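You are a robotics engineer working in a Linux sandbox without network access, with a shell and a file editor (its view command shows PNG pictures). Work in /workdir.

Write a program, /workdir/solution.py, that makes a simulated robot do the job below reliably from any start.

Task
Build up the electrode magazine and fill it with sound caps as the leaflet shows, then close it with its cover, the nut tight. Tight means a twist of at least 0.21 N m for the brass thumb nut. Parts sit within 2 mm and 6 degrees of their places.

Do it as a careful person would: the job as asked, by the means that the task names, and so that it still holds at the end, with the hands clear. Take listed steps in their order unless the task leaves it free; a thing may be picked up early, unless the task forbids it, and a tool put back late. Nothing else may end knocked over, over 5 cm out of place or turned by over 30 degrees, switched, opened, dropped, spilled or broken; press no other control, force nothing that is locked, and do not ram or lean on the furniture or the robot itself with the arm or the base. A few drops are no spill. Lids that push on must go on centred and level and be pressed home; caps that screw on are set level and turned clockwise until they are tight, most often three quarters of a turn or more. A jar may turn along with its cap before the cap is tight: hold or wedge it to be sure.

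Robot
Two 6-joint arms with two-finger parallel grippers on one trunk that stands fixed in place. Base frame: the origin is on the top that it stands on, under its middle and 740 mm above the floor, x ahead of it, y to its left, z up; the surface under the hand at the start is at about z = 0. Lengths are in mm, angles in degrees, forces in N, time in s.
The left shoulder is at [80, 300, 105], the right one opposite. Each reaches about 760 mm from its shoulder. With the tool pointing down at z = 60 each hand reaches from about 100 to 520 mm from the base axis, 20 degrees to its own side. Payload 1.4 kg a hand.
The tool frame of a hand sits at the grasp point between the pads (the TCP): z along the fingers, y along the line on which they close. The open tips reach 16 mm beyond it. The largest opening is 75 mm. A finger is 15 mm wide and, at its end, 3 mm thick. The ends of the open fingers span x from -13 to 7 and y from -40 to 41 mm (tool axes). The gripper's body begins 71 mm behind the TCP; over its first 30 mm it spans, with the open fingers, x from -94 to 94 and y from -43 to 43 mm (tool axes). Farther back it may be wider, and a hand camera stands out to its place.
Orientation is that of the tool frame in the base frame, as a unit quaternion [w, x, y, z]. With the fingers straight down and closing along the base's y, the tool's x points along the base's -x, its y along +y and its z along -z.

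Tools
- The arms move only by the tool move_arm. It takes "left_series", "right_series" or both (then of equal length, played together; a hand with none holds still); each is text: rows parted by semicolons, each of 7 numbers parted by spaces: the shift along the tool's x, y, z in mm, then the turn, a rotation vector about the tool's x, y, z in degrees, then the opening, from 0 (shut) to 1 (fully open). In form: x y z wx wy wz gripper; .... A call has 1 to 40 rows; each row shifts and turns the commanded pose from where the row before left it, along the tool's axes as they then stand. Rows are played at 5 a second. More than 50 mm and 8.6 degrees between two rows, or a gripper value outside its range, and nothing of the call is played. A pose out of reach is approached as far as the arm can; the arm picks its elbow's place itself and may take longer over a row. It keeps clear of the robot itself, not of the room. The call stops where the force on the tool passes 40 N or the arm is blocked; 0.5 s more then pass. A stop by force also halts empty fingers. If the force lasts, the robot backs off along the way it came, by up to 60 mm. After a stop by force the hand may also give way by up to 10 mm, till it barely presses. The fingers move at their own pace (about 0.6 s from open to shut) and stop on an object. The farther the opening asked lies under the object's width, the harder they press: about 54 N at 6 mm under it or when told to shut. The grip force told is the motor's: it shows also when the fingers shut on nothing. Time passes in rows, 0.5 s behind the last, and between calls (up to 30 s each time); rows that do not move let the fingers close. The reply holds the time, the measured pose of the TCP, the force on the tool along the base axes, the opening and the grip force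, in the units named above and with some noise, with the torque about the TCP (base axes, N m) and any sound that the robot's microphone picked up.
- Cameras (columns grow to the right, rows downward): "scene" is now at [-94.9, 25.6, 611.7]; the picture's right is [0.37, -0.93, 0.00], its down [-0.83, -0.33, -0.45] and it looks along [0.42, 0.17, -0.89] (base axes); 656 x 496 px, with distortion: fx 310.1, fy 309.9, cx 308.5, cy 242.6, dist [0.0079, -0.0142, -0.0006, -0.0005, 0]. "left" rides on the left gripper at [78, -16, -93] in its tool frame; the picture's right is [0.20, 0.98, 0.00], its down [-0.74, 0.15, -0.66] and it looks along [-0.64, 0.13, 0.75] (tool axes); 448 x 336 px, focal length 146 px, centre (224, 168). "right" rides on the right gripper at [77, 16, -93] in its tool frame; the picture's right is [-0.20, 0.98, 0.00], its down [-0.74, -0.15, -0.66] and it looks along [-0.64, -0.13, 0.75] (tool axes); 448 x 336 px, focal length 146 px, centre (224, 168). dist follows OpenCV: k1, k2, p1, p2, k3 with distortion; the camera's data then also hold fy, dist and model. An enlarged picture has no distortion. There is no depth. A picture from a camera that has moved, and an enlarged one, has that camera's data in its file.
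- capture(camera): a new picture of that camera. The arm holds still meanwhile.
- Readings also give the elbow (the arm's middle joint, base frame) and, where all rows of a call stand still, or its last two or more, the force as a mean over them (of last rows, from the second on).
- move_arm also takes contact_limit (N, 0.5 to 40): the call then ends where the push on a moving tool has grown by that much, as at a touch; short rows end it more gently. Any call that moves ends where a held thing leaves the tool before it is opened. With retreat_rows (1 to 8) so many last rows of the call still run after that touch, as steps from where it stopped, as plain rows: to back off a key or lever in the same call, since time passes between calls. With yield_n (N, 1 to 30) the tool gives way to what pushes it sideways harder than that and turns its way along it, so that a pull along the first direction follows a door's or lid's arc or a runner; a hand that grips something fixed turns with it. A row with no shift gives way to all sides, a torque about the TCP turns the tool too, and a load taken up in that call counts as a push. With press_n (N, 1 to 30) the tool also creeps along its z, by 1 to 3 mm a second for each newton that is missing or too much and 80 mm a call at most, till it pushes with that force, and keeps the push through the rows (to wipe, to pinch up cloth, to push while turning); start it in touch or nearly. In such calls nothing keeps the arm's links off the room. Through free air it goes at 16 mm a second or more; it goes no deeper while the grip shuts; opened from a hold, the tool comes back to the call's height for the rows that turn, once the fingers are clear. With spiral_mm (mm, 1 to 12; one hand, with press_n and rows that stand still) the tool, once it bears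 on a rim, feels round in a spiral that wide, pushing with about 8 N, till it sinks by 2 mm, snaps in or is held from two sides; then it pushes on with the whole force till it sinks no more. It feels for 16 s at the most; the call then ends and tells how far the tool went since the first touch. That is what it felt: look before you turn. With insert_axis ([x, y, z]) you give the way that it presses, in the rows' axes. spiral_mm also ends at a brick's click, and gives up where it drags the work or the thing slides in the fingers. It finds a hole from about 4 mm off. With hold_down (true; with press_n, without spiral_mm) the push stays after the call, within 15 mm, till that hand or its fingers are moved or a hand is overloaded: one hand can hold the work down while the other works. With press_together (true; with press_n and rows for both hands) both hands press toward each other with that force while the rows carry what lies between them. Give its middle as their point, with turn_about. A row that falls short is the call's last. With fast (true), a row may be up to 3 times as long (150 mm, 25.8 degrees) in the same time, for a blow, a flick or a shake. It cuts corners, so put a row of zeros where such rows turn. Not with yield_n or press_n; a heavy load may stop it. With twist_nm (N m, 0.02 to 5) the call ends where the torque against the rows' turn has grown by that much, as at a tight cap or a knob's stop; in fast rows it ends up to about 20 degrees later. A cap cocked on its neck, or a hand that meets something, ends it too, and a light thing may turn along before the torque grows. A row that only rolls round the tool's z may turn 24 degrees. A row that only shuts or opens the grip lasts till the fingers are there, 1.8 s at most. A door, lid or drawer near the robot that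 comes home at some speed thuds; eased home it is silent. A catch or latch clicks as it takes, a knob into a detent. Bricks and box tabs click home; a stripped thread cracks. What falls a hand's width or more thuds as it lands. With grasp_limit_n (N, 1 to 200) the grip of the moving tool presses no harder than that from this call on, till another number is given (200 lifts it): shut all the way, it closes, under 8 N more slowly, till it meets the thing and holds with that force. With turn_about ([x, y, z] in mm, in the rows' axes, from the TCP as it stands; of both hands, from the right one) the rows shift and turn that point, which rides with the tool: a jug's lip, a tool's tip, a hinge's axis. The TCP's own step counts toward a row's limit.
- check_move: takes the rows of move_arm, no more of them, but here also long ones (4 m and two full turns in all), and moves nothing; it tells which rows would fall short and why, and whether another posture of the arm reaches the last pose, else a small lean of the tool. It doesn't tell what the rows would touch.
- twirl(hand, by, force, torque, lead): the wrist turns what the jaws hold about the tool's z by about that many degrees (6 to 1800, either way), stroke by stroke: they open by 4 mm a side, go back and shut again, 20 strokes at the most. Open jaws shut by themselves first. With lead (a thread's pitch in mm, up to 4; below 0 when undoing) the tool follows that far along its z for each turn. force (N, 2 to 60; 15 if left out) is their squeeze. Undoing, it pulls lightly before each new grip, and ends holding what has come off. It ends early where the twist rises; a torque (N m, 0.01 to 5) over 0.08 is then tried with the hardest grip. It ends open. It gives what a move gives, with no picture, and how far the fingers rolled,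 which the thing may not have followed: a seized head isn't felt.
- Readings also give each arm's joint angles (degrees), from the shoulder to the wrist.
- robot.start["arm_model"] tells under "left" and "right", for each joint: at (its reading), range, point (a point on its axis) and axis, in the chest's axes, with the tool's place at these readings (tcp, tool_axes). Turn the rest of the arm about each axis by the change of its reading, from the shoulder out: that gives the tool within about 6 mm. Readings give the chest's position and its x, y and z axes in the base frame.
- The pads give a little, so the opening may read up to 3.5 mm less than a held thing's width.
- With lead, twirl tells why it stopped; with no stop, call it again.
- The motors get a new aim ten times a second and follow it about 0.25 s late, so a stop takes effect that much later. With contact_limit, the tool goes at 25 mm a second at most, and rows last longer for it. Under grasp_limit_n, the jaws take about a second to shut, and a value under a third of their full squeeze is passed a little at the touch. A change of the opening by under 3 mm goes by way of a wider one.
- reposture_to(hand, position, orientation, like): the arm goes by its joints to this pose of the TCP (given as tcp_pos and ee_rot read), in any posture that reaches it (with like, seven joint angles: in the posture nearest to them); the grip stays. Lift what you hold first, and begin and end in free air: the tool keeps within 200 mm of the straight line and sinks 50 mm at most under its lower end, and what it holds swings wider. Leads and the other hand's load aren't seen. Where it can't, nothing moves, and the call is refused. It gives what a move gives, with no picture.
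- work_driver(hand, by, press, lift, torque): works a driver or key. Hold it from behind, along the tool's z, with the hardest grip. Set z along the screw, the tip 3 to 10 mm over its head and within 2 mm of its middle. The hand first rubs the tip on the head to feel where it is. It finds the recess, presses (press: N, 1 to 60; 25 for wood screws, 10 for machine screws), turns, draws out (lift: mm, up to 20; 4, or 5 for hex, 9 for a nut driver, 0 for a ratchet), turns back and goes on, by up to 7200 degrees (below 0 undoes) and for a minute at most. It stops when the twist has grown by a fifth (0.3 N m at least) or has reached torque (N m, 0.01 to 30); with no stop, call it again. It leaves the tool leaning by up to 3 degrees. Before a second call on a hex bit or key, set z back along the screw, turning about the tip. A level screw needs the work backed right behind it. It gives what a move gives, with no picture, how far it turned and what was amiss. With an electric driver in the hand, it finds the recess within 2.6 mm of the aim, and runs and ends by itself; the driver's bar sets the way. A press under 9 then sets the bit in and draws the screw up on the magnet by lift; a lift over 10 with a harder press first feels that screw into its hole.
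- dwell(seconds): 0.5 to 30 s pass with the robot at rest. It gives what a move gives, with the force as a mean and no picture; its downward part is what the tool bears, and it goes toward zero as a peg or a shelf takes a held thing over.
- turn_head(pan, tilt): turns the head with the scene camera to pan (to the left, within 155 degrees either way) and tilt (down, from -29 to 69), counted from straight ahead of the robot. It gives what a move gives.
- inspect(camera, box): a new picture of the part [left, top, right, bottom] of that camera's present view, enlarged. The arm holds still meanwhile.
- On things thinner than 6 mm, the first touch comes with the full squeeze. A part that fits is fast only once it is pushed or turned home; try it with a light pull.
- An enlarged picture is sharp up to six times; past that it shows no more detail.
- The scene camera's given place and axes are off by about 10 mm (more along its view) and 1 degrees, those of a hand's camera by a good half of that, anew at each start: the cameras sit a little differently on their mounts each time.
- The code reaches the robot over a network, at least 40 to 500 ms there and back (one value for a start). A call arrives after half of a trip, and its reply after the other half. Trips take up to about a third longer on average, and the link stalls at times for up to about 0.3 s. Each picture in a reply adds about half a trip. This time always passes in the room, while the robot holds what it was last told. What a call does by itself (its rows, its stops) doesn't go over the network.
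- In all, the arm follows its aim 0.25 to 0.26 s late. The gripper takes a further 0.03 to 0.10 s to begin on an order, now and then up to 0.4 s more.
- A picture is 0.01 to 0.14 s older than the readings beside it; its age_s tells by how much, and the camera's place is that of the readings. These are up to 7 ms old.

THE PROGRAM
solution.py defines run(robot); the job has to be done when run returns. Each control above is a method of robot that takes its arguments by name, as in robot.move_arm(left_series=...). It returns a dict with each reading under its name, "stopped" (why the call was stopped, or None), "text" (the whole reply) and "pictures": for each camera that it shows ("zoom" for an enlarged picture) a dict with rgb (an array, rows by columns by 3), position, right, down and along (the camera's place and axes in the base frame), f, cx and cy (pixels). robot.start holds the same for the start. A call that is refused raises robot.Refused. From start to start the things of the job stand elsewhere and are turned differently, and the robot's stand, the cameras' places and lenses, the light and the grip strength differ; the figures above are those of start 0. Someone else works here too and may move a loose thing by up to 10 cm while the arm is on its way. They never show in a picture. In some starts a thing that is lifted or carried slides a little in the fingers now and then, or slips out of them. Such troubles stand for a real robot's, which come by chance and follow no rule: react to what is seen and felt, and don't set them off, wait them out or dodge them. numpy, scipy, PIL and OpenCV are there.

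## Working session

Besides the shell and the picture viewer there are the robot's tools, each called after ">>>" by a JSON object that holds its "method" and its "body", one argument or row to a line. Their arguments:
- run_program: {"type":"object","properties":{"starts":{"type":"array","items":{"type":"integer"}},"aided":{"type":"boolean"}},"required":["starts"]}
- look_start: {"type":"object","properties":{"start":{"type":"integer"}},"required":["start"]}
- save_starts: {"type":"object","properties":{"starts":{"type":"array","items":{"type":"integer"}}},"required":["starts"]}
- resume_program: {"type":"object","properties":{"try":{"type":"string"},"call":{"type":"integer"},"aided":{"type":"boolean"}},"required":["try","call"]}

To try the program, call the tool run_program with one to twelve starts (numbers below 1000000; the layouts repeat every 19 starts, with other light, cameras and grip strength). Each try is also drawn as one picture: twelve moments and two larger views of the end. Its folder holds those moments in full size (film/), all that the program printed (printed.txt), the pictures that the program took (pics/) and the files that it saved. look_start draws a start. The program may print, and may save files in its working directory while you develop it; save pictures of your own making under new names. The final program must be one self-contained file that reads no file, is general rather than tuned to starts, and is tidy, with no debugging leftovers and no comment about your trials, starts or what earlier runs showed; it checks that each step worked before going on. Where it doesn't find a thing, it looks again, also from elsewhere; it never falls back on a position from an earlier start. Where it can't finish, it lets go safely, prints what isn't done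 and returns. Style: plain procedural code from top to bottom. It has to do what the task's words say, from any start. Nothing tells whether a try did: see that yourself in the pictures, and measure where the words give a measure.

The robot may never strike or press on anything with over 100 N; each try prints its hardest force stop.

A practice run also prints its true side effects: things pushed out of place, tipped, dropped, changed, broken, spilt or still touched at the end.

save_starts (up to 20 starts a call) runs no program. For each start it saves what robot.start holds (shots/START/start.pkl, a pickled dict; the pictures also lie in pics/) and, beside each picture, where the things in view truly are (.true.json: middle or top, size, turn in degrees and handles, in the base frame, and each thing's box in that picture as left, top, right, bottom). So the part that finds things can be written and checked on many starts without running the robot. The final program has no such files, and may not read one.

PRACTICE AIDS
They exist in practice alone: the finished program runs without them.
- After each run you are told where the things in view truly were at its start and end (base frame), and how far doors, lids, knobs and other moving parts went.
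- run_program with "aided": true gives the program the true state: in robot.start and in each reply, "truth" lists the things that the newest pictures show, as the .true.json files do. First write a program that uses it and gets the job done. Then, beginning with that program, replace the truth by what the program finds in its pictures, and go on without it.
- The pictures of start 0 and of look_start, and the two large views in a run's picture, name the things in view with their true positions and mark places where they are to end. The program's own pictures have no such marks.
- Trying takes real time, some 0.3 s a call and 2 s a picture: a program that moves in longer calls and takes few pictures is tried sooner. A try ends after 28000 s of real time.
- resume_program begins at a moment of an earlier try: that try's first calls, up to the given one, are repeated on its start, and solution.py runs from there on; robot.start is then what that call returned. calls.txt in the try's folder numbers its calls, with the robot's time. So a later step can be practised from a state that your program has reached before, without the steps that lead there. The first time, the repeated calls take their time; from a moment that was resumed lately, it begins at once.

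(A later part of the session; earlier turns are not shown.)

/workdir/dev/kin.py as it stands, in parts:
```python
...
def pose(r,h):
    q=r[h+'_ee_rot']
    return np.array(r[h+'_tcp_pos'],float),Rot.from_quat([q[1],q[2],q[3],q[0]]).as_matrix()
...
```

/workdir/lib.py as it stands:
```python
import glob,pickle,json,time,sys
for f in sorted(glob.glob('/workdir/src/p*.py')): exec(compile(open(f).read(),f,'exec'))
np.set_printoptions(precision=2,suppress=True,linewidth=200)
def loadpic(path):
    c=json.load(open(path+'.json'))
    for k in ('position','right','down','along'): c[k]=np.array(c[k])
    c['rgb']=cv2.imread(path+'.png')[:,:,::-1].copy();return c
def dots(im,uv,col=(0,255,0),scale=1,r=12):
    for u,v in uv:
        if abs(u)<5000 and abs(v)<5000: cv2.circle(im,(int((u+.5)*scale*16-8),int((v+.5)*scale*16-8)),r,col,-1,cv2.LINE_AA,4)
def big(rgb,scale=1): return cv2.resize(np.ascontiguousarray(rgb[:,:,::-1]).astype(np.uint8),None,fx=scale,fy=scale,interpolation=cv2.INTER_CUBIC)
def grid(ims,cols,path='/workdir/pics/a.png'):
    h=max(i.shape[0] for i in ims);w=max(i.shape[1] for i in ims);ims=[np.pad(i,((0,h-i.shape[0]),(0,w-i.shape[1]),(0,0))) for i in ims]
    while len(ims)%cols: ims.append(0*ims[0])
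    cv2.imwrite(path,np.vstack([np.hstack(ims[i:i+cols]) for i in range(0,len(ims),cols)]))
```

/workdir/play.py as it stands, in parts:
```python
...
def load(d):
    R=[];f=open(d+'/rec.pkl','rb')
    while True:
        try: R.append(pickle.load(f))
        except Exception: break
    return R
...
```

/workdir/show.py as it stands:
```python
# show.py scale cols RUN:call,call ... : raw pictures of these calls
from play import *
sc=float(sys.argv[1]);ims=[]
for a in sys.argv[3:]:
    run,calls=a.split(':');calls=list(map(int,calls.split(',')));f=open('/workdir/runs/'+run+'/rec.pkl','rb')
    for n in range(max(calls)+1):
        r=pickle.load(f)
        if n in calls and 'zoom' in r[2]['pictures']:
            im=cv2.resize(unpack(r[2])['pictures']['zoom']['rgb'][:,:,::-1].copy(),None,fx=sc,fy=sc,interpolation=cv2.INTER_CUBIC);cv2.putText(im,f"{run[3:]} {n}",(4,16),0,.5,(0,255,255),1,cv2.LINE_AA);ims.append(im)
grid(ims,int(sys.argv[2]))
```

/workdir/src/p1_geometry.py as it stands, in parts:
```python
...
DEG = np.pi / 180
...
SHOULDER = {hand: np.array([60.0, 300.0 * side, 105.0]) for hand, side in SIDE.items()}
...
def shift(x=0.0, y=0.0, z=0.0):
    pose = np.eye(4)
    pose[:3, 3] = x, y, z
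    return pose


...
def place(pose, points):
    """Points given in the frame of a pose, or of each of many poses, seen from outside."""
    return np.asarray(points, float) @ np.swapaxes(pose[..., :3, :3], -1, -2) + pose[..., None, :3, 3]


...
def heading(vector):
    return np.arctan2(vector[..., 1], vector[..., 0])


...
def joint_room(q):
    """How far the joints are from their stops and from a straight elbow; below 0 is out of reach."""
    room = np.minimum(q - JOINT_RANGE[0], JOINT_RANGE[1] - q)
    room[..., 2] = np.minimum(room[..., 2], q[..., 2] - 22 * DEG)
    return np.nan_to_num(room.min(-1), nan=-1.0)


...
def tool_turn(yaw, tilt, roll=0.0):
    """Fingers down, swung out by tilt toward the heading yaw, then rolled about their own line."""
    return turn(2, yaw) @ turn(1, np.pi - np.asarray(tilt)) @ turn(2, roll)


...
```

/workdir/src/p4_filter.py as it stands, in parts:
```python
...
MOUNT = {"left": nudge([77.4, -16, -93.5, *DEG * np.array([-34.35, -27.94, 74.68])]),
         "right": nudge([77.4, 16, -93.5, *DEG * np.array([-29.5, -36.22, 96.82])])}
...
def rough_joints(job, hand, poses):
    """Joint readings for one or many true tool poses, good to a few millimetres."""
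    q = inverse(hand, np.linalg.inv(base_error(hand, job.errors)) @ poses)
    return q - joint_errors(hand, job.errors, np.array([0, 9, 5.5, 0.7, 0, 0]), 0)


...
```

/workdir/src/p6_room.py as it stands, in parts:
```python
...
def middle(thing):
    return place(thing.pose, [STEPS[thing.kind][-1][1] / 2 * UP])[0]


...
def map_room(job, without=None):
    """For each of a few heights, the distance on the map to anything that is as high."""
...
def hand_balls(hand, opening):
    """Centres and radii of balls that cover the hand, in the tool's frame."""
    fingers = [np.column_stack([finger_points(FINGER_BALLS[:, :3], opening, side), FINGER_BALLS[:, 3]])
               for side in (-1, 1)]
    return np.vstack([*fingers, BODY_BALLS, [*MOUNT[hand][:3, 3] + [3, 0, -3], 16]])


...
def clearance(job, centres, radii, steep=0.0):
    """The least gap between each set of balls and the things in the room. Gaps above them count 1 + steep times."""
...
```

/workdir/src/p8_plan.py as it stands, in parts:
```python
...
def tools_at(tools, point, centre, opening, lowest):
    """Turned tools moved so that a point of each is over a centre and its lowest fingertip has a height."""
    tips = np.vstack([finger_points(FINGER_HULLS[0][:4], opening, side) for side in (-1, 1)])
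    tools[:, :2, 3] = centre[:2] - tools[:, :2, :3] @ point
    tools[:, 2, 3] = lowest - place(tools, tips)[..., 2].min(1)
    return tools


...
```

```bash
cd /workdir && cat > t86.py <<'E'
exec(open('/workdir/lib.py').read())
job=pickle.load(open('/tmp/034_start4_53.pkl','rb'));hand='right'
t=[l for l in job.loose if l.kind=='copper' and middle(l)[0]>750][0];map_room(job,t);t.pose=shift(5)@t.pose
out=t.pose[:3,3]-SHOULDER[hand]
yaw,tilt,roll=DEG*np.mgrid[-12:9:4,58:69:1,-54:55:3].reshape(3,-1)
tools=tools_at(tool_turn(heading(out)+yaw,tilt,roll),np.array([7,0,17]),t.pose[:3,3],38,6)
cam=place(tools,[MOUNT[hand][:3,3]])[:,0];q=rough_joints(job,hand,tools);balls=hand_balls(hand,38);c=place(tools,balls[:,:3])
gap=clearance(job,c,balls[:,3]+3*(balls[:,3]>10),1.5);sl=np.arcsin(np.abs(tools[:,2,1]))/DEG
ok=(cam[:,2]>28)&(joint_room(q)>2*DEG)
for i in [i for i in np.argsort(sl) if ok[i]][:36]: print(round(yaw[i]/DEG),round(tilt[i]/DEG),round(roll[i]/DEG),'slope %.1f q3 %.1f gap %.1f'%(sl[i],q[i,2]/DEG,gap[i]),cam[i])
print([(l.kind,middle(l).round()) for l in job.loose if middle(l)[0]>600])
E
python3 t86.py; python3 show.py 1 3 033_start62:118,119,120,121,122 033_start24:120; sed -n '/search_with_hands copper/,+3p' runs/033_start62/log.txt | head -5 | cut -c1-200; python3 - <<'E'
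from play import *
R=load('/workdir/runs/033_start62')
for n in range(116,128): print(n,R[n][0],R[n][2].get('right_joint angles'))
E
```

```text
-12 63 39 slope 34.1 q3 24.8 gap -12.2 [ 652.63 -103.68   28.27]
-8 63 39 slope 34.1 q3 24.7 gap -5.8 [ 648.8  -112.03   28.27]
-4 63 42 slope 36.6 q3 24.5 gap 1.5 [ 646.67 -118.22   31.75]
-8 63 42 slope 36.6 q3 27.2 gap -5.5 [ 650.06 -109.71   31.75]
-12 63 42 slope 36.6 q3 27.6 gap -9.7 [ 654.04 -101.45   31.75]
-4 64 42 slope 37.0 q3 30.2 gap 0.7 [ 646.46 -118.25   29.83]
-12 64 42 slope 37.0 q3 32.4 gap -11.6 [ 653.83 -101.44   29.83]
-8 64 42 slope 37.0 q3 32.1 gap -6.7 [ 649.85 -109.72   29.83]
0 64 42 slope 37.0 q3 26.1 gap 10.7 [ 643.67 -126.99   29.83]
-12 63 45 slope 39.1 q3 29.9 gap -6.2 [655.51 -99.38  35.3 ]
-8 63 45 slope 39.1 q3 29.3 gap -3.9 [ 651.38 -107.54   35.3 ]
-4 63 45 slope 39.1 q3 26.7 gap 1.5 [ 647.83 -115.97   35.3 ]
-8 64 45 slope 39.5 q3 33.7 gap -5.5 [ 651.12 -107.55   33.41]
-12 64 45 slope 39.5 q3 34.1 gap -8.2 [655.25 -99.37  33.41]
0 64 45 slope 39.5 q3 27.8 gap 9.9 [ 644.62 -124.67   33.41]
-4 64 45 slope 39.5 q3 31.7 gap 0.3 [ 647.57 -116.     33.41]
-8 65 45 slope 39.9 q3 37.1 gap -7.1 [ 650.9  -107.56   31.51]
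-12 65 45 slope 39.9 q3 37.5 gap -10.1 [655.03 -99.37  31.51]
-4 65 45 slope 39.9 q3 35.5 gap -0.7 [ 647.35 -116.03   31.51]
0 65 45 slope 39.9 q3 32.4 gap 9.2 [ 644.4  -124.72   31.51]
4 65 45 slope 39.9 q3 26.6 gap 17.3 [ 642.06 -133.59   31.51]
0 66 45 slope 40.2 q3 35.9 gap 8.7 [ 644.21 -124.75   29.61]
-12 66 45 slope 40.2 q3 40.4 gap -12.1 [654.84 -99.37  29.61]
-4 66 45 slope 40.2 q3 38.7 gap -1.6 [ 647.16 -116.05   29.61]
4 66 45 slope 40.2 q3 31.4 gap 16.8 [ 641.88 -133.64   29.61]
-8 66 45 slope 40.2 q3 40.1 gap -8.4 [ 650.71 -107.57   29.61]
-8 62 48 slope 41.0 q3 26.0 gap 0.3 [ 653.1  -105.52   40.75]
-12 62 48 slope 41.0 q3 27.1 gap -0.6 [657.37 -97.48  40.75]
-4 63 48 slope 41.5 q3 28.8 gap 2.6 [ 649.06 -113.87   38.9 ]
-12 63 48 slope 41.5 q3 32.0 gap -2.5 [657.02 -97.48  38.9 ]
-8 63 48 slope 41.5 q3 31.3 gap -1.5 [ 652.75 -105.54   38.9 ]
-4 64 48 slope 41.9 q3 33.2 gap 1.2 [ 648.75 -113.91   37.04]
0 64 48 slope 41.9 q3 29.3 gap 7.7 [ 645.65 -122.51   37.04]
-8 64 48 slope 41.9 q3 35.2 gap -3.3 [ 652.44 -105.55   37.04]
-12 64 48 slope 41.9 q3 35.8 gap -4.4 [656.71 -97.47  37.04]
4 65 48 slope 42.3 q3 27.9 gap 16.5 [ 642.89 -131.37   35.18]
[('copper', array([ 770., -163.,   11.])), ('silver', array([ 675., -464.,   11.])), ('silver', array([648., -91.,  11.]))]
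 116  167.7 search_with_hands copper
 145  218.4   calibrate left
 149  228.8     find_fingers -> True
 150  228.8     look_at_magazine -> sup 0.70 surp 0.78 n 308 [-0.5 -3.2 -0.9 -0.3 -1.6 -0.3]
 202  294.2 search_with_hands copper
116 inspect None
117 check_move None
118 move_arm [-40.9, -19.2, 0.0, 117.4, 81.1, 92.3, -24.1]
119 inspect None
120 inspect None
121 check_move None
122 move_arm [77.0, -15.1, 0.0, 113.4, 78.7, 88.8, 12.1]
123 inspect None
124 check_move None
125 move_arm [21.9, -16.6, 0.0, 93.7, 78.7, 87.7, -3.1]
126 inspect None
127 check_move None
```

View /workdir/pics/a.png

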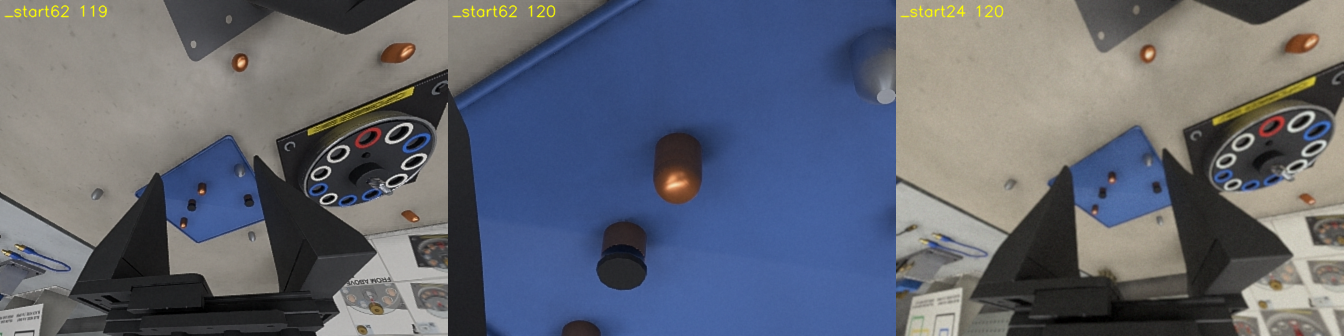

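```bash
cd /workdir && ls && wc -l src/* && cat src/p8_plan.py
```

```text
__pycache__
build.sh
cal1.pkl
cal3.pkl
d18.log
d2.log
dev
dump.py
dumps
e1.py
e2.py
e3.py
e4.py
e5.py
ed.py
ev.py
held_025_start0.pkl
held_025_start11.pkl
housing.pkl
hviews.pkl
hviews2.pkl
items.pkl
lg.sh
lib.py
mkstate.py
nutviews.pkl
pics
play.py
plot.py
prep.pkl
rd.py
replay.py
runs
scenefix.pkl
selfcol.pkl
sheet.py
shots
show.py
solution.py
src
src_bak_s10
src_bak_s11
src_bak_s5
src_bak_s6
src_bak_s7
src_bak_s8
src_bak_s9
start0
state.py
t1.py
t10.py
t11.py
t12.py
t13.py
t14.py
t15.py
t16.py
t17.py
t18.py
t19.py
t2.py
t20.py
t21.py
t22.py
t23.py
t24.py
t25.py
t26.py
t27.py
t28.py
t29.py
t3.py
t30.py
t31.py
t32.py
t33.py
t34.py
t35.py
t36.py
t37.py
t38.py
t39.py
t4.py
t40.py
t41.py
t42.py
t43.py
t5.py
t50.py
t51.py
t52.py
t53.py
t54.py
t55.py
t56.py
t57.py
t58.py
t59.py
t6.py
t60.py
t61.py
t62.py
t63.py
t64.py
t65.py
t66.py
t67.py
t68.py
t69.py
t7.py
t70.py
t71.py
t72.py
t73.py
t74.py
t75.py
t76.py
t8.py
t80.py
t81.py
t82.py
t83.py
t84.py
t85.py
t86.py
t9.py
tab.py
   146 src/p1_geometry.py
   136 src/p2_shapes.py
   149 src/p3_vision.py
   187 src/p4_filter.py
   183 src/p5_motion.py
   109 src/p6_room.py
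   312 src/p7_survey.py
   229 src/p8_plan.py
   327 src/p9_handle.py
   117 src/pa_nut.py
   131 src/pz_run.py
  2026 total


# ---------------------------------------------------------------------------------------------
# Planning. A hold is the pose of a part in the tool's frame.
# ---------------------------------------------------------------------------------------------

WIDTH = {"copper": 16, "silver": 16, "red": 19, "nut": 32, "cover": 32, "carrier": 36}
GRIP_HEIGHT = {"copper": 7, "silver": 7, "red": 11.5, "nut": 7.5, "cover": 6, "carrier": 12}
ENTRY = {"copper": 9, "silver": 9, "red": 9, "nut": 11, "cover": 27, "carrier": 52}
PAD = np.array([0.0, 0.0, 11.0])
GRASP_GAP, RELEASE_GAP, HOVER = 13, 8, 45
TILTS = (0, -10, -20, -30, -38, 8, 16, 24, 31, 37, 42, 46, 50)


def lifted(hand, poses, rise):
    """Tool poses raised straight up; far out, swung up about the shoulder; close by it, also drawn back."""
    out = poses[..., :3, 3] - SHOULDER[hand]
    reach = length(out[..., :2])
    pivot = shift(*SHOULDER[hand]) @ turn(2, heading(out)) @ shift(*LINKS[1])
    swung = pivot @ turn(1, -rise / reach) @ np.linalg.inv(pivot) @ poses
    raised = shift(z=rise) @ poses
    raised[..., :2, 3] -= rise * np.clip((105 - reach[..., None]) / 8, 0, 2) * poses[..., :2, 2]
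    return np.where(np.asarray(reach > 490)[..., None, None], swung, raised)


def pose_costs(job, hand, poses, opening, rises):
    """How awkward each tool pose and the way up from it are; infinite if they can't be done."""
    balls = hand_balls(hand, opening)
    costs, good = np.full(len(poses), np.inf), np.arange(len(poses))
    room, gap, own = np.full((3, len(poses)), np.inf)
    for rise in rises[::-1]:
        tools = lifted(hand, poses[good], rise)
        q = rough_joints(job, hand, tools)
        room[good] = np.minimum(room[good], joint_room(q) / DEG)
        reached = room[good] > 0.5
        good, q, centres = good[reached], q[reached], place(tools[reached], balls[:, :3])
        above = ground_gap(job, centres, balls[:, 3] + 2 * (balls[:, 3] > 10))
        own[good] = np.minimum(own[good], own_gap(hand, q, balls))
        gap[good] = np.min([gap[good], clearance(job, centres, balls[:, 3] + 3 * (balls[:, 3] > 10), 1.5), 3 * above,
                            clearance(job, link_balls(hand, q)[:, 5:], 48)], 0)
        good = good[(gap[good] > 0.5) & (own[good] > -12)]
    costs[good] = 20 / (room[good] + 4) + 16 / (gap[good] + 0.5) + np.maximum(30 - own[good], 0) / 4
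    return costs


def squared_hold(hold, kind):
    """A hold as the shut fingers make it: centred between the pads and in line with them."""
    upright = turn(1, np.arctan2(hold[0, 2], hold[2, 2]))
    if kind == "carrier":
        upright = upright @ turn(2, heading((np.linalg.inv(upright) @ hold)[:3, 0]))
    return shift(*place(hold, [12 * UP])[0] * [1, 0, 1]) @ upright @ shift(z=-12)


def tools_at(tools, point, centre, opening, lowest):
    """Turned tools moved so that a point of each is over a centre and its lowest fingertip has a height."""
    tips = np.vstack([finger_points(FINGER_HULLS[0][:4], opening, side) for side in (-1, 1)])
    tools[:, :2, 3] = centre[:2] - tools[:, :2, :3] @ point
    tools[:, 2, 3] = lowest - place(tools, tips)[..., 2].min(1)
    return tools


def grasp_poses(job, hand, thing):
    """Tool poses in which a part might be gripped with nothing else between the fingers, with a cost of each."""
    kind, pose, opening = thing.kind, thing.pose, WIDTH[thing.kind] + GRASP_GAP
    if is_lying(pose):
        yaws, tilts, rises = heading(pose[:3, 2]) + np.array([0, np.pi]), np.arange(-35, 51, 5), (0, 2.5)
        centre = place(pose, [{"red": 16, "nut": 12}.get(kind, 9.5) * UP])[0]
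        lowest = centre[2] - 5
    else:
        yaws, tilts, rises = heading(pose[:3, 3] - SHOULDER[hand]) + DEG * np.arange(0, 360, 10), TILTS, (0, 5)
        centre = pose[:3, 3]
        lowest = centre[2] + (GRIP_HEIGHT[kind] if pose[2, 2] > 0 else -14)
    yaw, tilt, rise = (grid.ravel() for grid in np.meshgrid(yaws, DEG * np.array(tilts), rises))
    tools = tools_at(tool_turn(yaw, tilt), PAD, centre, opening, lowest + rise)
    between = place(tools, np.linspace((1, -opening / 2, 16), (1, opening / 2, 16), 9))
    costs = (tilt / (25 * DEG)) ** 2 * (not is_lying(pose)) + 8 * (rise > 0)
    return tools, np.where(clearance(job, between, 4) > 0, costs, np.inf)


def seat_options(job, hand, kind, hold, seat, slack=0):
    """Poses of a part on its seat that the hand can bring about, with their costs."""
    if abs(np.arctan2(hold[0, 2], -hold[2, 2])) > ((2 if kind == "nut" else 32) + slack) * DEG:
        return seat[None], np.array([np.inf])
    goals = seat @ turn(2, DEG * np.arange(0, 1 if kind == "carrier" else 360, 15))
    tools = goals @ np.linalg.inv(hold)
    costs = pose_costs(job, hand, tools, WIDTH[kind] + RELEASE_GAP, (4, 15, ENTRY[kind] + 18))
    return goals, costs + np.nan_to_num(rough_joints(job, hand, tools)[:, 5]) ** 2


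def nearer_hand(job):
    return min(SIDE, key=lambda hand: length(job.fixed["housing"][:3, 3] - SHOULDER[hand]))


def free_spots(job, thing):
    """Places on the plain top where a part may be set down, with a cost of each."""
    gaps = np.min([distance_to(~job.plain), *job.room.values()], 0) - STEPS[thing.kind][0][0]
    points, gaps = MAP_POINTS[::12, ::12].reshape(-1, 3), gaps[::12, ::12].ravel()
    reach = length((points - SHOULDER[nearer_hand(job)])[:, :2])
    costs = (100 / np.clip(gaps, 1, 70) + np.maximum(np.abs(reach - 310) - 80, 0) / 12
             + length(points - job.fixed["housing"][:3, 3]) / 300)
    usable = (gaps > 12) & (points[:, 0] > 90) & (length(points - thing.pose[:3, 3] * [1, 1, 0]) > 60 * (not is_lying(thing.pose)))
    return points[usable], costs[usable]


def relay_options(job, hand, thing, hold, spots):
    """Poses in which a held part can be set down, with their costs: on its foot, or a lying cap just turned."""
    points, spot_costs = spots
    spot_costs = spot_costs + np.maximum(length((points - SHOULDER[hand])[:, :2]) - 560, 0) / 10
    best = np.argsort(spot_costs)[:120:6]
    leans = [0] if thing.kind == "carrier" else [0, -8, 8, -15, 15, -21, 21] + [-90, 90, -98, 98] * int(lean(thing.pose) > 1)
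    index, yaw, tip = (grid.ravel() for grid in np.meshgrid(best, DEG * np.arange(0, 360, 20), DEG * np.array(leans)))
    goals = turn(2, yaw) @ turn(1, tip)
    goals[:, :3, 3] = points[index] + np.outer(STEPS[thing.kind][0][0] * np.abs(np.sin(tip)), UP)
    outward = np.sin(tip) * np.cos(yaw - heading(points[index] - SHOULDER[nearer_hand(job)]))
    costs = spot_costs[index] + np.where(is_lying(goals), 45 + 10 * outward, (tip / (7 * DEG)) ** 2)
    possible = np.pi - lean(goals @ np.linalg.inv(hold)) < 53 * DEG
    goals, costs = goals[possible], costs[possible]
    return goals, costs + pose_costs(job, hand, goals @ np.linalg.inv(hold), WIDTH[thing.kind] + RELEASE_GAP, (0, HOVER))


def failure_costs(job, tools):
    """What it costs to try tool poses that are like ones that have failed."""
    return sum(40 * np.exp(-(length(step_between(failed, tools) / POSE_UNITS) / width) ** 2)
               for failed, width in job.failed_grasps)


def plan_grasp(job, thing, seat):
    """The hand, tool pose and opening with which to take a part: for its seat if possible, else for a relay."""
    map_room(job, thing)
    spots, grasps, plans = free_spots(job, thing), [], []
    for hand in SIDE:
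        tools, costs = grasp_poses(job, hand, thing)
        costs += pose_costs(job, hand, tools, WIDTH[thing.kind] + GRASP_GAP, (0, 15, HOVER)) + failure_costs(job, tools)
        grasps += [(costs[index], hand, tools[index]) for index in np.flatnonzero(costs < np.inf)]
    tried = set()
    for cost, hand, tool in sorted(grasps, key=lambda grasp: grasp[0]):
        hold = squared_hold(np.linalg.inv(tool) @ thing.pose, thing.kind)
        alike = (hand, *np.round(hold[:3, :3], 2).ravel())
        if alike in tried or (plans and cost > min(plan[0] for plan in plans)):
            continue
        tried.add(alike)
        onward = seat_options(job, hand, thing.kind, hold, seat)[1].min()
        if onward == np.inf and len(spots[0]) and (not plans or cost + 14 < min(plan[0] for plan in plans)):
            onward = 12 + relay_options(job, hand, thing, hold, spots)[1].min(initial=np.inf)
        if onward < np.inf:
            plans.append((cost + onward + 1.5 * (hand != nearer_hand(job)), hand, tool, WIDTH[thing.kind] + GRASP_GAP))
    return min(plans, key=lambda plan: plan[0])[1:] if plans else None


def plan_drag(job, thing):
    """The hand, tool pose and opening with which to drag a part that is too far to lift.

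    The hand is rolled to keep its camera off the top. It pinches a cap, or hooks its shut tips into a bore.
    """
    hand = min(SIDE, key=lambda hand: length(thing.pose[:3, 3] - SHOULDER[hand]))
    out = thing.pose[:3, 3] - SHOULDER[hand]
    if length(out[:2]) < 600 or is_lying(thing.pose):
        return None
    yaw, tilt, roll = DEG * np.mgrid[-8:9:4, 44:69:2, -54:55:3].reshape(3, -1)
    tools = tool_turn(heading(out) + yaw, tilt, roll)
    if thing.kind in RING_KINDS:
        opening = WIDTH[thing.kind] + 22
        tools = tools_at(tools, np.array([7, 0, 17]), thing.pose[:3, 3], opening, thing.pose[2, 3] + 6)
        tools = tools[place(tools, [MOUNT[hand][:3, 3]])[:, 0, 2] > thing.pose[2, 3] + 30]
    else:
        opening, corners = 0, place(tools, [finger_points(FINGER_HULLS[0][1], 0, side) for side in (-1, 1)])
        bore = thing.pose[:3, 3] + place(turn(2, heading(out)), [(1, 0, STEPS[thing.kind][-1][1] - 2)])
        tools[:, :3, 3] = bore - corners.mean(1) + np.outer(np.abs(np.diff(corners[..., 2])) / 2, UP)
    costs = pose_costs(job, hand, shift(*4 * out / length(out)) @ tools, opening, (0, HOVER)) + failure_costs(job, tools) / 10
    costs += 20 * np.abs(tools[:, 2, 1]) + np.abs(heading(tools[:, :3, 2]) - heading(out)) / (16 * DEG)
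    return (hand, tools[np.argmin(costs)], opening) if costs.min() < np.inf else None


def held_balls(job, hand):
    arm = job.arms[hand]
    if arm.part is None:
        return np.zeros((0, 4))
    radius = STEPS[arm.part.kind][0][0]
    rim = np.vstack([circle(share * (radius - 6), 6 * UP, 16)[:, :3] for share in (0.5, 1)])
    return np.column_stack([place(hold_of(job, hand), rim), np.full(len(rim), 7)])


def hold_of(job, hand):
    return camera_mount(job, hand) @ job.arms[hand].seen


def path_gap(job, hand, path):
    """The least gap to things along a path of joint readings, counted larger near its ends."""
    arm = job.arms[hand]
    q = np.vstack([np.linspace(a, b, 30) for a, b in zip([arm.q] + path, path)])
    tools = true_tool(hand, job.errors, q, np.array([0, 9, 5.5, 0.7, 0, 0]), 0)
    balls = np.vstack([hand_balls(hand, max(arm.opening, arm.grip * FULL_OPENING)), held_balls(job, hand)])
    centres = place(tools, balls[:, :3])
    gaps = np.min([clearance(job, centres, balls[:, 3]), ground_gap(job, centres, balls[:, 3]),
                   clearance(job, link_balls(hand, q)[:, 5:], 48)], 0)
    from_ends = np.minimum(*(length(tools[:, :3, 3] - tools[end, :3, 3]) for end in (0, -1)))
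    return (gaps + np.maximum(16 - from_ends / 2, 0)).min()


def raised_joints(hand, q, rise):
    reach = length((forward(hand, q)[:3, 3] - SHOULDER[hand])[:2])
    return q - rise / max(reach, 250) * np.eye(6)[1]


def folded_joints(q):
    return FOLDED + q * [1, 0, 0, 0, 0, 0]


def travel(job, hand, goal, opening=None, onward=()):
    """Go to joint readings by the simplest way that keeps clear of things, if the way onward is open too."""
    q = job.arms[hand].q
    paths = [[goal]] + [[raised_joints(hand, q, rise), raised_joints(hand, goal, rise), goal] for rise in (45, 90)]
    paths += [[raised_joints(hand, q, 60), folded_joints(q), folded_joints(goal), raised_joints(hand, goal, 60), goal]]
    if job.arms[hand].parked:
        paths = [paths[-1][1:]]
    gaps = np.array([min(path_gap(job, hand, path), 18) - 0.1 * index for index, path in enumerate(paths)])
    for index in np.argsort(-gaps):
        if gaps[index] > min(gaps.max() - 1, 6) and is_allowed(job, hand, paths[index] + list(onward), opening):
            job.arms[hand].parked = False
            return follow(job, hand, paths[index], opening, rest=2)
    return False


def park(job, hand):
    arm, goal = job.arms[hand], PARKED * [SIDE[hand], 1, 1, 1, 1, 1]
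    for _ in range(2):
        arm.parked = arm.parked or follow(job, hand, [raised_joints(hand, arm.q, 60), folded_joints(arm.q),
                                                      folded_joints(goal), goal])
    return arm.parked
```

```bash
cd /workdir && cat src/p9_handle.py
```

```text
# ---------------------------------------------------------------------------------------------
# Looking with a hand's camera, picking up, setting down and putting in
# ---------------------------------------------------------------------------------------------

def body_points(kind, pose):
    """Points round a part, each step of it in its own array."""
    bottoms = [0] + [top for _, top in STEPS[kind]]
    return [place(pose, np.vstack([circle(radius, height * UP, 20)[:, :3] for height in (bottom, top)]))
            for (radius, top), bottom in zip(STEPS[kind], bottoms)]


def look(job, hand, points, margin=8):
    view = snap(job, hand, points, margin)
    hide_gripper(job, view)
    return view


def look_at_magazine(job, hand, tries=3000):
    """Measure where the hand is against the housing, or against the carrier once that is in."""
    arm = job.arms[hand]
    name = "carrier" if "carrier" in job.fixed else "housing"
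    extent = circle(72, 8 * UP, 16)[:, :3] if name == "carrier" else np.vstack([PLATE_CORNERS, SPINDLE_TOP * UP])
    view = look(job, hand, place(job.fixed[name], extent), 8 if arm.known else 40)
    to_camera = np.linalg.inv(camera_pose(view, job.errors))
    in_front = [(thing.kind, to_camera @ thing.pose) for thing in job.seated if thing.kind in RING_KINDS]
    for kind, pose in in_front:
        hide(view, place(pose, np.vstack([circle(STEPS[kind][0][0], z * UP, 12)[:, :3] for z in (9, 21)])), 2)
    if arm.part is not None:
        for points in body_points(arm.part.kind, arm.seen)[arm.part.kind == "cover":]:
            hide(view, points)
    return find(job, view, name, None, 0.4, tries=tries)


def viewpoints(job, hand, centre, distances):
    """Joint readings from which a hand's camera sees a point, with a cost of each; the first distance is best."""
    yaw, tilt, roll, distance = (grid.ravel() for grid in np.meshgrid(
        heading(centre - SHOULDER[hand]) + DEG * np.arange(-60, 61, 20), DEG * np.arange(-21, 46, 11),
        DEG * np.array([-50, 0, 50]), distances))
    tools = tool_turn(yaw, tilt, roll)
    sight = tools[:, :3, :3] @ [-0.24, 0, 0.97]
    tools[:, :3, 3] = centre - tools[:, :3, :3] @ MOUNT[hand][:3, 3] - distance[:, None] * sight
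    map_room(job)
    balls, q = hand_balls(hand, FULL_OPENING), rough_joints(job, hand, tools)
    centres = place(tools, balls[:, :3])
    usable = ((joint_room(q) > 6 * DEG) & (clearance(job, centres, balls[:, 3]) > 45)
              & (own_gap(hand, q, balls) > 30))
    return q[usable], (np.abs(q[:, 4:]).sum(1) + np.abs(distance - distances[0]) / 100)[usable]


def calibrate(job, hand):
    """Learn an arm's errors from its fingers and from views of the magazine out of unlike postures."""
    arm = job.arms[hand]
    q, costs = viewpoints(job, hand, job.fixed["housing"][:3, 3] + 25 * UP, (260, 210, 330))
    unlike, found, fingers = np.full(len(q), 9.0), 0, False
    for _ in range(min(12, len(q))):
        goal = q[np.argmax(unlike - 0.1 * costs)]
        unlike = np.minimum(unlike, length((q - goal) * [2, 2, 2, 1, 1, 0.6]))
        if travel(job, hand, goal, FULL_OPENING):
            fingers = fingers or find_fingers(job, hand)
            found += look_at_magazine(job, hand, 3000 if arm.known else 15000) is not None
            arm.known = found >= 2
        if found == 6:
            break
    return arm.known


def search_with_hands(job, kind):
    """Look over the work top with the hand cameras until a part of a kind turns up that can be taken."""
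    for hand in (nearer_hand(job), OTHER[nearer_hand(job)]):
        if not (park(job, OTHER[hand]) and (job.arms[hand].known or calibrate(job, hand))):
            continue
        behind_arm = SHOULDER[hand] * [1, 1, 0] + [90, 90 * SIDE[hand], 0]
        for centre in (behind_arm, *TILE_CENTRES[hand]):
            if job.searchable[patch([centre], TILE / 2)].sum() < 2500:
                continue
            q, costs = viewpoints(job, hand, centre, (360, 200, 240, 300, 430))
            if not any(travel(job, hand, goal, FULL_OPENING) for goal in q[np.argsort(costs)[:9:4]]):
                continue
            tiles = [(centre, look(job, hand, circle(TILE * 0.83, centre, 4)[:, :3], 0))]
            things = find_small_parts(job, tiles) if kind in PROFILES else find_discs(job, top_picture(job, tiles), hand)
            for thing in things:
                same = [other for other in job.loose if length(middle(other) - middle(thing)) < 15]
                burnt = any(other.kind == "burnt" and other.support > 0.4 for other in same)
                if thing.kind == kind and thing.support > 0.4 and not thing.misses and not burnt:
                    job.loose = [other for other in job.loose if not any(other is one for one in same)] + [thing]
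                    if plan_for(job, thing):
                        return


def look_at_part(job, hand, thing, doubt):
    """Measure a loose part anew. With a large doubt, whether it stands or lies is asked anew too."""
    view = look(job, hand, np.vstack(body_points(thing.kind, thing.pose) + [middle(thing) + 3 * doubt * np.array(
        [[1, 1, 0], [1, -1, 0], [-1, 1, 0], [-1, -1, 0]])]))
    least = 0.25 if thing.kind == "silver" else 0.35
    if thing.kind in PROFILES and doubt > 2:
        fit = find_resting(job, view, thing.kind, thing.eye, middle(thing), least, doubt, thing.pose)
    else:
        spread = on_the_top(thing.pose, doubt, 1.5 if thing.kind == "carrier" else 0.01)
        if is_lying(thing.pose):
            centre = shift(*middle(thing)) @ turn(2, heading(thing.pose[:3, 2]))
            spread = spread_about(thing.pose, centre, [doubt, doubt, 0.7, 0.01, 4, 4])
        fit = find(job, view, thing.kind, [(thing.pose, spread)], least)
    if fit:
        thing.pose = fit.found
    else:
        unsettle(job, hand)
    return fit


def look_at_held(job, hand, doubt=1.0):
    """Measure how the held part sits before the hand's camera. Its distance is a mean of all looks since it slid."""
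    arm, hold = job.arms[hand], hold_of(job, hand)
    kind = arm.part.kind
    view = look(job, hand, np.vstack(body_points(kind, tool_pose(job, hand) @ hold)), 6)
    spread = spread_about(hold, shift(*PAD), np.array([1.3, 0.5, 1.3, 0.7, 2.5, 0.7]) * doubt)
    fits = search(view, lambda eye: outline_of(kind, eye), [(arm.seen, spread, 0)])
    if not fits or fits[0].support < 0.3:
        return None
    before, arm.seen = arm.seen[:3, 3], fits[0].pose.copy()
    scale = length(before) / length(arm.seen[:3, 3])
    arm.looks = arm.looks + 1 if length(scale * arm.seen[:3, 3] - before) < 0.8 else 1
    arm.seen[:3, 3] *= scale + (1 - scale) / arm.looks
    return fits[0]


def is_holding(job, hand):
    arm = job.arms[hand]
    return -4.5 < arm.opening - WIDTH[arm.part.kind] < 5


def move_tool(job, hand, pose, rises, opening=None, stride=15.0):
    """Move through a tool pose raised by each of some heights."""
    path = [exact_joints(job, hand, lifted(hand, pose, rise)) for rise in rises]
    return joint_room(np.array(path)).min() > -2 * DEG and follow(job, hand, path, opening, stride, 2, True)


def back_off(job, hand):
    """Take the hand straight up, or up by the shoulder where its joints don't allow that."""
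    return (move_tool(job, hand, tool_pose(job, hand), (12, 25, HOVER))
            or follow(job, hand, [raised_joints(hand, job.arms[hand].q, HOVER)], stride=15.0))


def approach(job, hand, thing, grasp, opening, slack):
    """Bring the hand to a tool pose at a part, or at most slack above. Tells 'there', 'moved' (plan anew) or 'lost'."""
    planned = thing.pose

    def tool():
        twist = heading(thing.pose[:3, 2]) - heading(planned[:3, 2]) if is_lying(planned) else 0.0
        return shift(*place(thing.pose, [10 * UP])[0]) @ turn(2, twist) @ shift(*-place(planned, [10 * UP])[0]) @ grasp

    def miss():
        return (place(tool_pose(job, hand), [PAD]) - place(tool(), [PAD]))[0]

    resync(job, hand)
    if not travel(job, hand, rough_joints(job, hand, lifted(hand, grasp, HOVER)), opening and opening + 8,
                  [rough_joints(job, hand, grasp)]):
        job.failed_grasps.append((grasp, 20))
        return "moved"
    seen = look_at_part(job, hand, thing, 6) or (note(job, job.robot.dwell(seconds=1)) and look_at_part(job, hand, thing, 9))
    if seen and (np.abs(planned - thing.pose)[:3, 2].max() > 0.3 or length((planned - thing.pose)[:3, 3]) > 12):
        return "moved"
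    for rises in ((30, 16), (6,)):
        if seen and move_tool(job, hand, tool(), rises, opening):
            seen = look_at_part(job, hand, thing, 2) or look_at_part(job, hand, thing, 4)
    for attempt in range(2 if seen and miss()[2] < 25 else 0):
        if attempt and miss()[2] < 3:
            follow(job, hand, [raised_joints(hand, job.arms[hand].q, 7 - miss()[2])], stride=10.0)
        target = place(tool(), [PAD])[0]
        aim(job, hand, PAD, target, 1.5, 2)
        lower(job, hand, PAD, target[2])
        if not look_at_part(job, hand, thing, 2) or np.all(np.abs(miss()) < [2.5, 2.5, slack - 1.5]):
            break
    if seen and length(miss()[:2]) < 4.5 and miss()[2] < slack:
        return "there"
    job.failed_grasps.append((grasp, 20))
    back_off(job, hand)
    if seen:
        return "moved"
    job.empty_spots.append((planned[:3, 3], thing.kind))
    thing.misses += 1
    return "lost"


def draw_nearer(job, hand, thing):
    """Pull a hooked or pinched part a little way toward the shoulder, where there is most room for it.

    The soft arm is sent below its place, so that the hook stays in, or the lower finger stays on the top.
    """
    radius, start, pinched = STEPS[thing.kind][0][0], tool_pose(job, hand), thing.kind in RING_KINDS
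    headings = heading(SHOULDER[hand] - thing.pose[:3, 3]) + DEG * np.array([0, -20, 20, -40, 40])
    pulls = place(turn(2, headings), np.outer(np.linspace(0, 80 if pinched else 55, 6), [1, 0, 0]))
    gaps = np.minimum(clearance(job, thing.pose[:3, 3] + pulls[:, 1:], radius),
                      clearance(job, (start @ MOUNT[hand])[:3, 3] - 10 * UP + pulls[:, 1:], 16))
    pull = pulls[np.argmax(np.minimum(gaps, 20 if pinched else 10))]
    sink = start[2, 3] - thing.pose[2, 3] + 4 if pinched else 12
    path = [raised_joints(hand, exact_joints(job, hand, shift(*step) @ start), -sink) for step in pull]
    follow(job, hand, [raised_joints(hand, job.arms[hand].q, -sink)], stride=6.0, rest=2)
    follow(job, hand, [], 0.0, rest=6, grasp_limit_n=PINCH_GRIP if pinched else FULL_GRIP)
    pulled = follow(job, hand, path[1:], stride=6.0, rest=2)
    follow(job, hand, [], pinched * FULL_OPENING / 2, rest=2, grasp_limit_n=FULL_GRIP)
    follow(job, hand, [raised_joints(hand, job.arms[hand].q, rise) for rise in (20, HOVER)], FULL_OPENING / 2, 15.0, 2)
    thing.pose, thing.relays = shift(*pull[-1]) @ thing.pose, thing.relays + 1
    return pulled and look_at_part(job, hand, thing, 9)


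def grip(job, hand, thing):
    """Shut the fingers on a part, lift it and see that it came along."""
    arm = job.arms[hand]
    arm.part, arm.taken_at, arm.looks = thing, tool_pose(job, hand), 1
    arm.seen = np.linalg.inv(camera_mount(job, hand)) @ squared_hold(np.linalg.inv(arm.taken_at) @ thing.pose, thing.kind)
    follow(job, hand, [], 0.0, rest=2)
    if not is_holding(job, hand):
        job.failed_grasps.append((arm.taken_at, 15))
        let_go(job, hand, GRASP_GAP)
        return False
    job.loose = [other for other in job.loose if other is not thing]
    return move_tool(job, hand, arm.taken_at, (12, HOVER)) and is_holding(job, hand) and look_at_held(job, hand, 1.5)


def let_go(job, hand, gap=RELEASE_GAP):
    arm = job.arms[hand]
    follow(job, hand, [], WIDTH[arm.part.kind] + gap, rest=2)
    arm.part = None
    return back_off(job, hand)


def set_down(job, hand):
    """Set the held part on a free place from where it is easier to take, or else back where it was."""
    arm = job.arms[hand]
    thing, hold = arm.part, hold_of(job, hand)
    goals, costs = relay_options(job, hand, thing, hold, free_spots(job, thing))
    for goal in [goals[index] for index in np.argsort(costs)[:18:3] if costs[index] < np.inf] + [None]:
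        tool = arm.taken_at if goal is None else goal @ np.linalg.inv(hold)
        if not is_holding(job, hand):
            break
        if not travel(job, hand, rough_joints(job, hand, lifted(hand, tool, HOVER)), onward=[rough_joints(job, hand, tool)]):
            continue
        if goal is not None:
            look_at_held(job, hand)
            tool = shift(*(goal - tool @ hold_of(job, hand))[:3, 3]) @ tool
        if move_tool(job, hand, tool, (20, 8, 2)) and (lower(job, hand, PAD, place(tool, [PAD])[0, 2] - 1.5) < 8 or goal is None):
            if goal is not None:
                thing.pose = goal if is_lying(goal) else shift(*goal[:2, 3]) @ turn(2, heading(goal[:3, 0]))
            thing.relays, thing.misses, thing.eye = thing.relays + 1, 0, middle(thing) + 500 * UP
            job.loose.append(thing)
            return let_go(job, hand)
        back_off(job, hand)
    return False


def held_offset(job, hand, seat):
    """Where the foot of the held part is, in the frame of a seat."""
    return (np.linalg.inv(seat) @ tool_pose(job, hand) @ hold_of(job, hand))[:3, 3]


def line_up(job, hand, goal_of, tolerance):
    """Bring the held part over the mouth of its seat, so that the shoulder alone can lower it in."""
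    arm = job.arms[hand]
    entry = ENTRY[arm.part.kind]

    def tool(rise):
        return goal_of() @ shift(z=rise) @ np.linalg.inv(hold_of(job, hand))

    for _ in range(4):
        if not travel(job, hand, rough_joints(job, hand, tool(entry + 20)), onward=[rough_joints(job, hand, tool(2))]):
            return False
        if not (look_at_magazine(job, hand) and (look_at_held(job, hand) or look_at_held(job, hand, 3))):
            unsettle(job, hand)
            continue
        mouth = exact_joints(job, hand, tool(entry - 2))
        if joint_room(mouth) < -2 * DEG or not follow(job, hand, [raised_joints(hand, mouth, rise) for rise in (16, 8)],
                                                      stride=15, rest=2, learn=True):
            return False
        for _ in range(3):
            seen = look_at_magazine(job, hand)
            miss = aim(job, hand, hold_of(job, hand)[:3, 3], place(goal_of(), [(entry - 2) * UP])[0], tolerance)
            if miss < 1.6 * tolerance:
                break
        planned = hold_of(job, hand)
        if seen and miss < 3 * tolerance and look_at_held(job, hand) and length((hold_of(job, hand) - planned)[:3, 3]) < 0.8:
            return True
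    return False


def put_in(job, hand, goal_of):
    """Lower the held part into its seat, still holding it. It is in if it gets down far enough."""
    kind = job.arms[hand].part.kind
    small = kind in RING_KINDS
    for _ in range(4):
        if not line_up(job, hand, goal_of, 0.7 if small else 1.0):
            return False
        lower(job, hand, hold_of(job, hand)[:3, 3], goal_of()[2, 3] + ENTRY[kind] - 8)
        look_at_magazine(job, hand)
        if not small and held_offset(job, hand, goal_of())[2] < ENTRY[kind] - 4:
            move_tool(job, hand, goal_of() @ np.linalg.inv(hold_of(job, hand)), np.linspace(ENTRY[kind] - 10, 0, 4), stride=9)
            lower(job, hand, hold_of(job, hand)[:3, 3], goal_of()[2, 3])
            look_at_magazine(job, hand)
            look_at_held(job, hand)
        if not is_holding(job, hand):
            return False
        height = held_offset(job, hand, goal_of())[2]
        if height < (6.3 if small else 3.0):
            return True
        move_tool(job, hand, tool_pose(job, hand), np.linspace(5, ENTRY[kind] + 15 - height, 3))
    return False


def is_seen_seated(job, hand, kind, seat):
    """Whether the hand's camera shows a part of a kind in a seat."""
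    def outline(eye):
        rows = outline_of(kind, eye)
        return rows[rows[:, 2] > 9] if kind in RING_KINDS else rows

    view = look(job, hand, np.vstack(body_points(kind, seat)), 10)
    spread = spread_about(seat, seat, [0.6, 0.6, 0.6, 1, 1, 0.8] if kind in RING_KINDS else [0.6, 0.6, 0.6, 0.2, 0.2, 0.8])
    return find(job, view, kind, [(seat, spread)], 0.5 if kind == "red" else 0.33, outline=outline, tries=500)


def look_from_elsewhere(job, hand, kind, seat):
    """Whether a part of a kind shows in a seat from any of three other viewpoints."""
    q, costs = viewpoints(job, hand, seat[:3, 3], (200, 170, 260))
    for goal in q[np.argsort(costs)[:24:8]]:
        if travel(job, hand, goal, FULL_OPENING) and look_at_magazine(job, hand) and is_seen_seated(job, hand, kind, seat):
            return True
    return False
```

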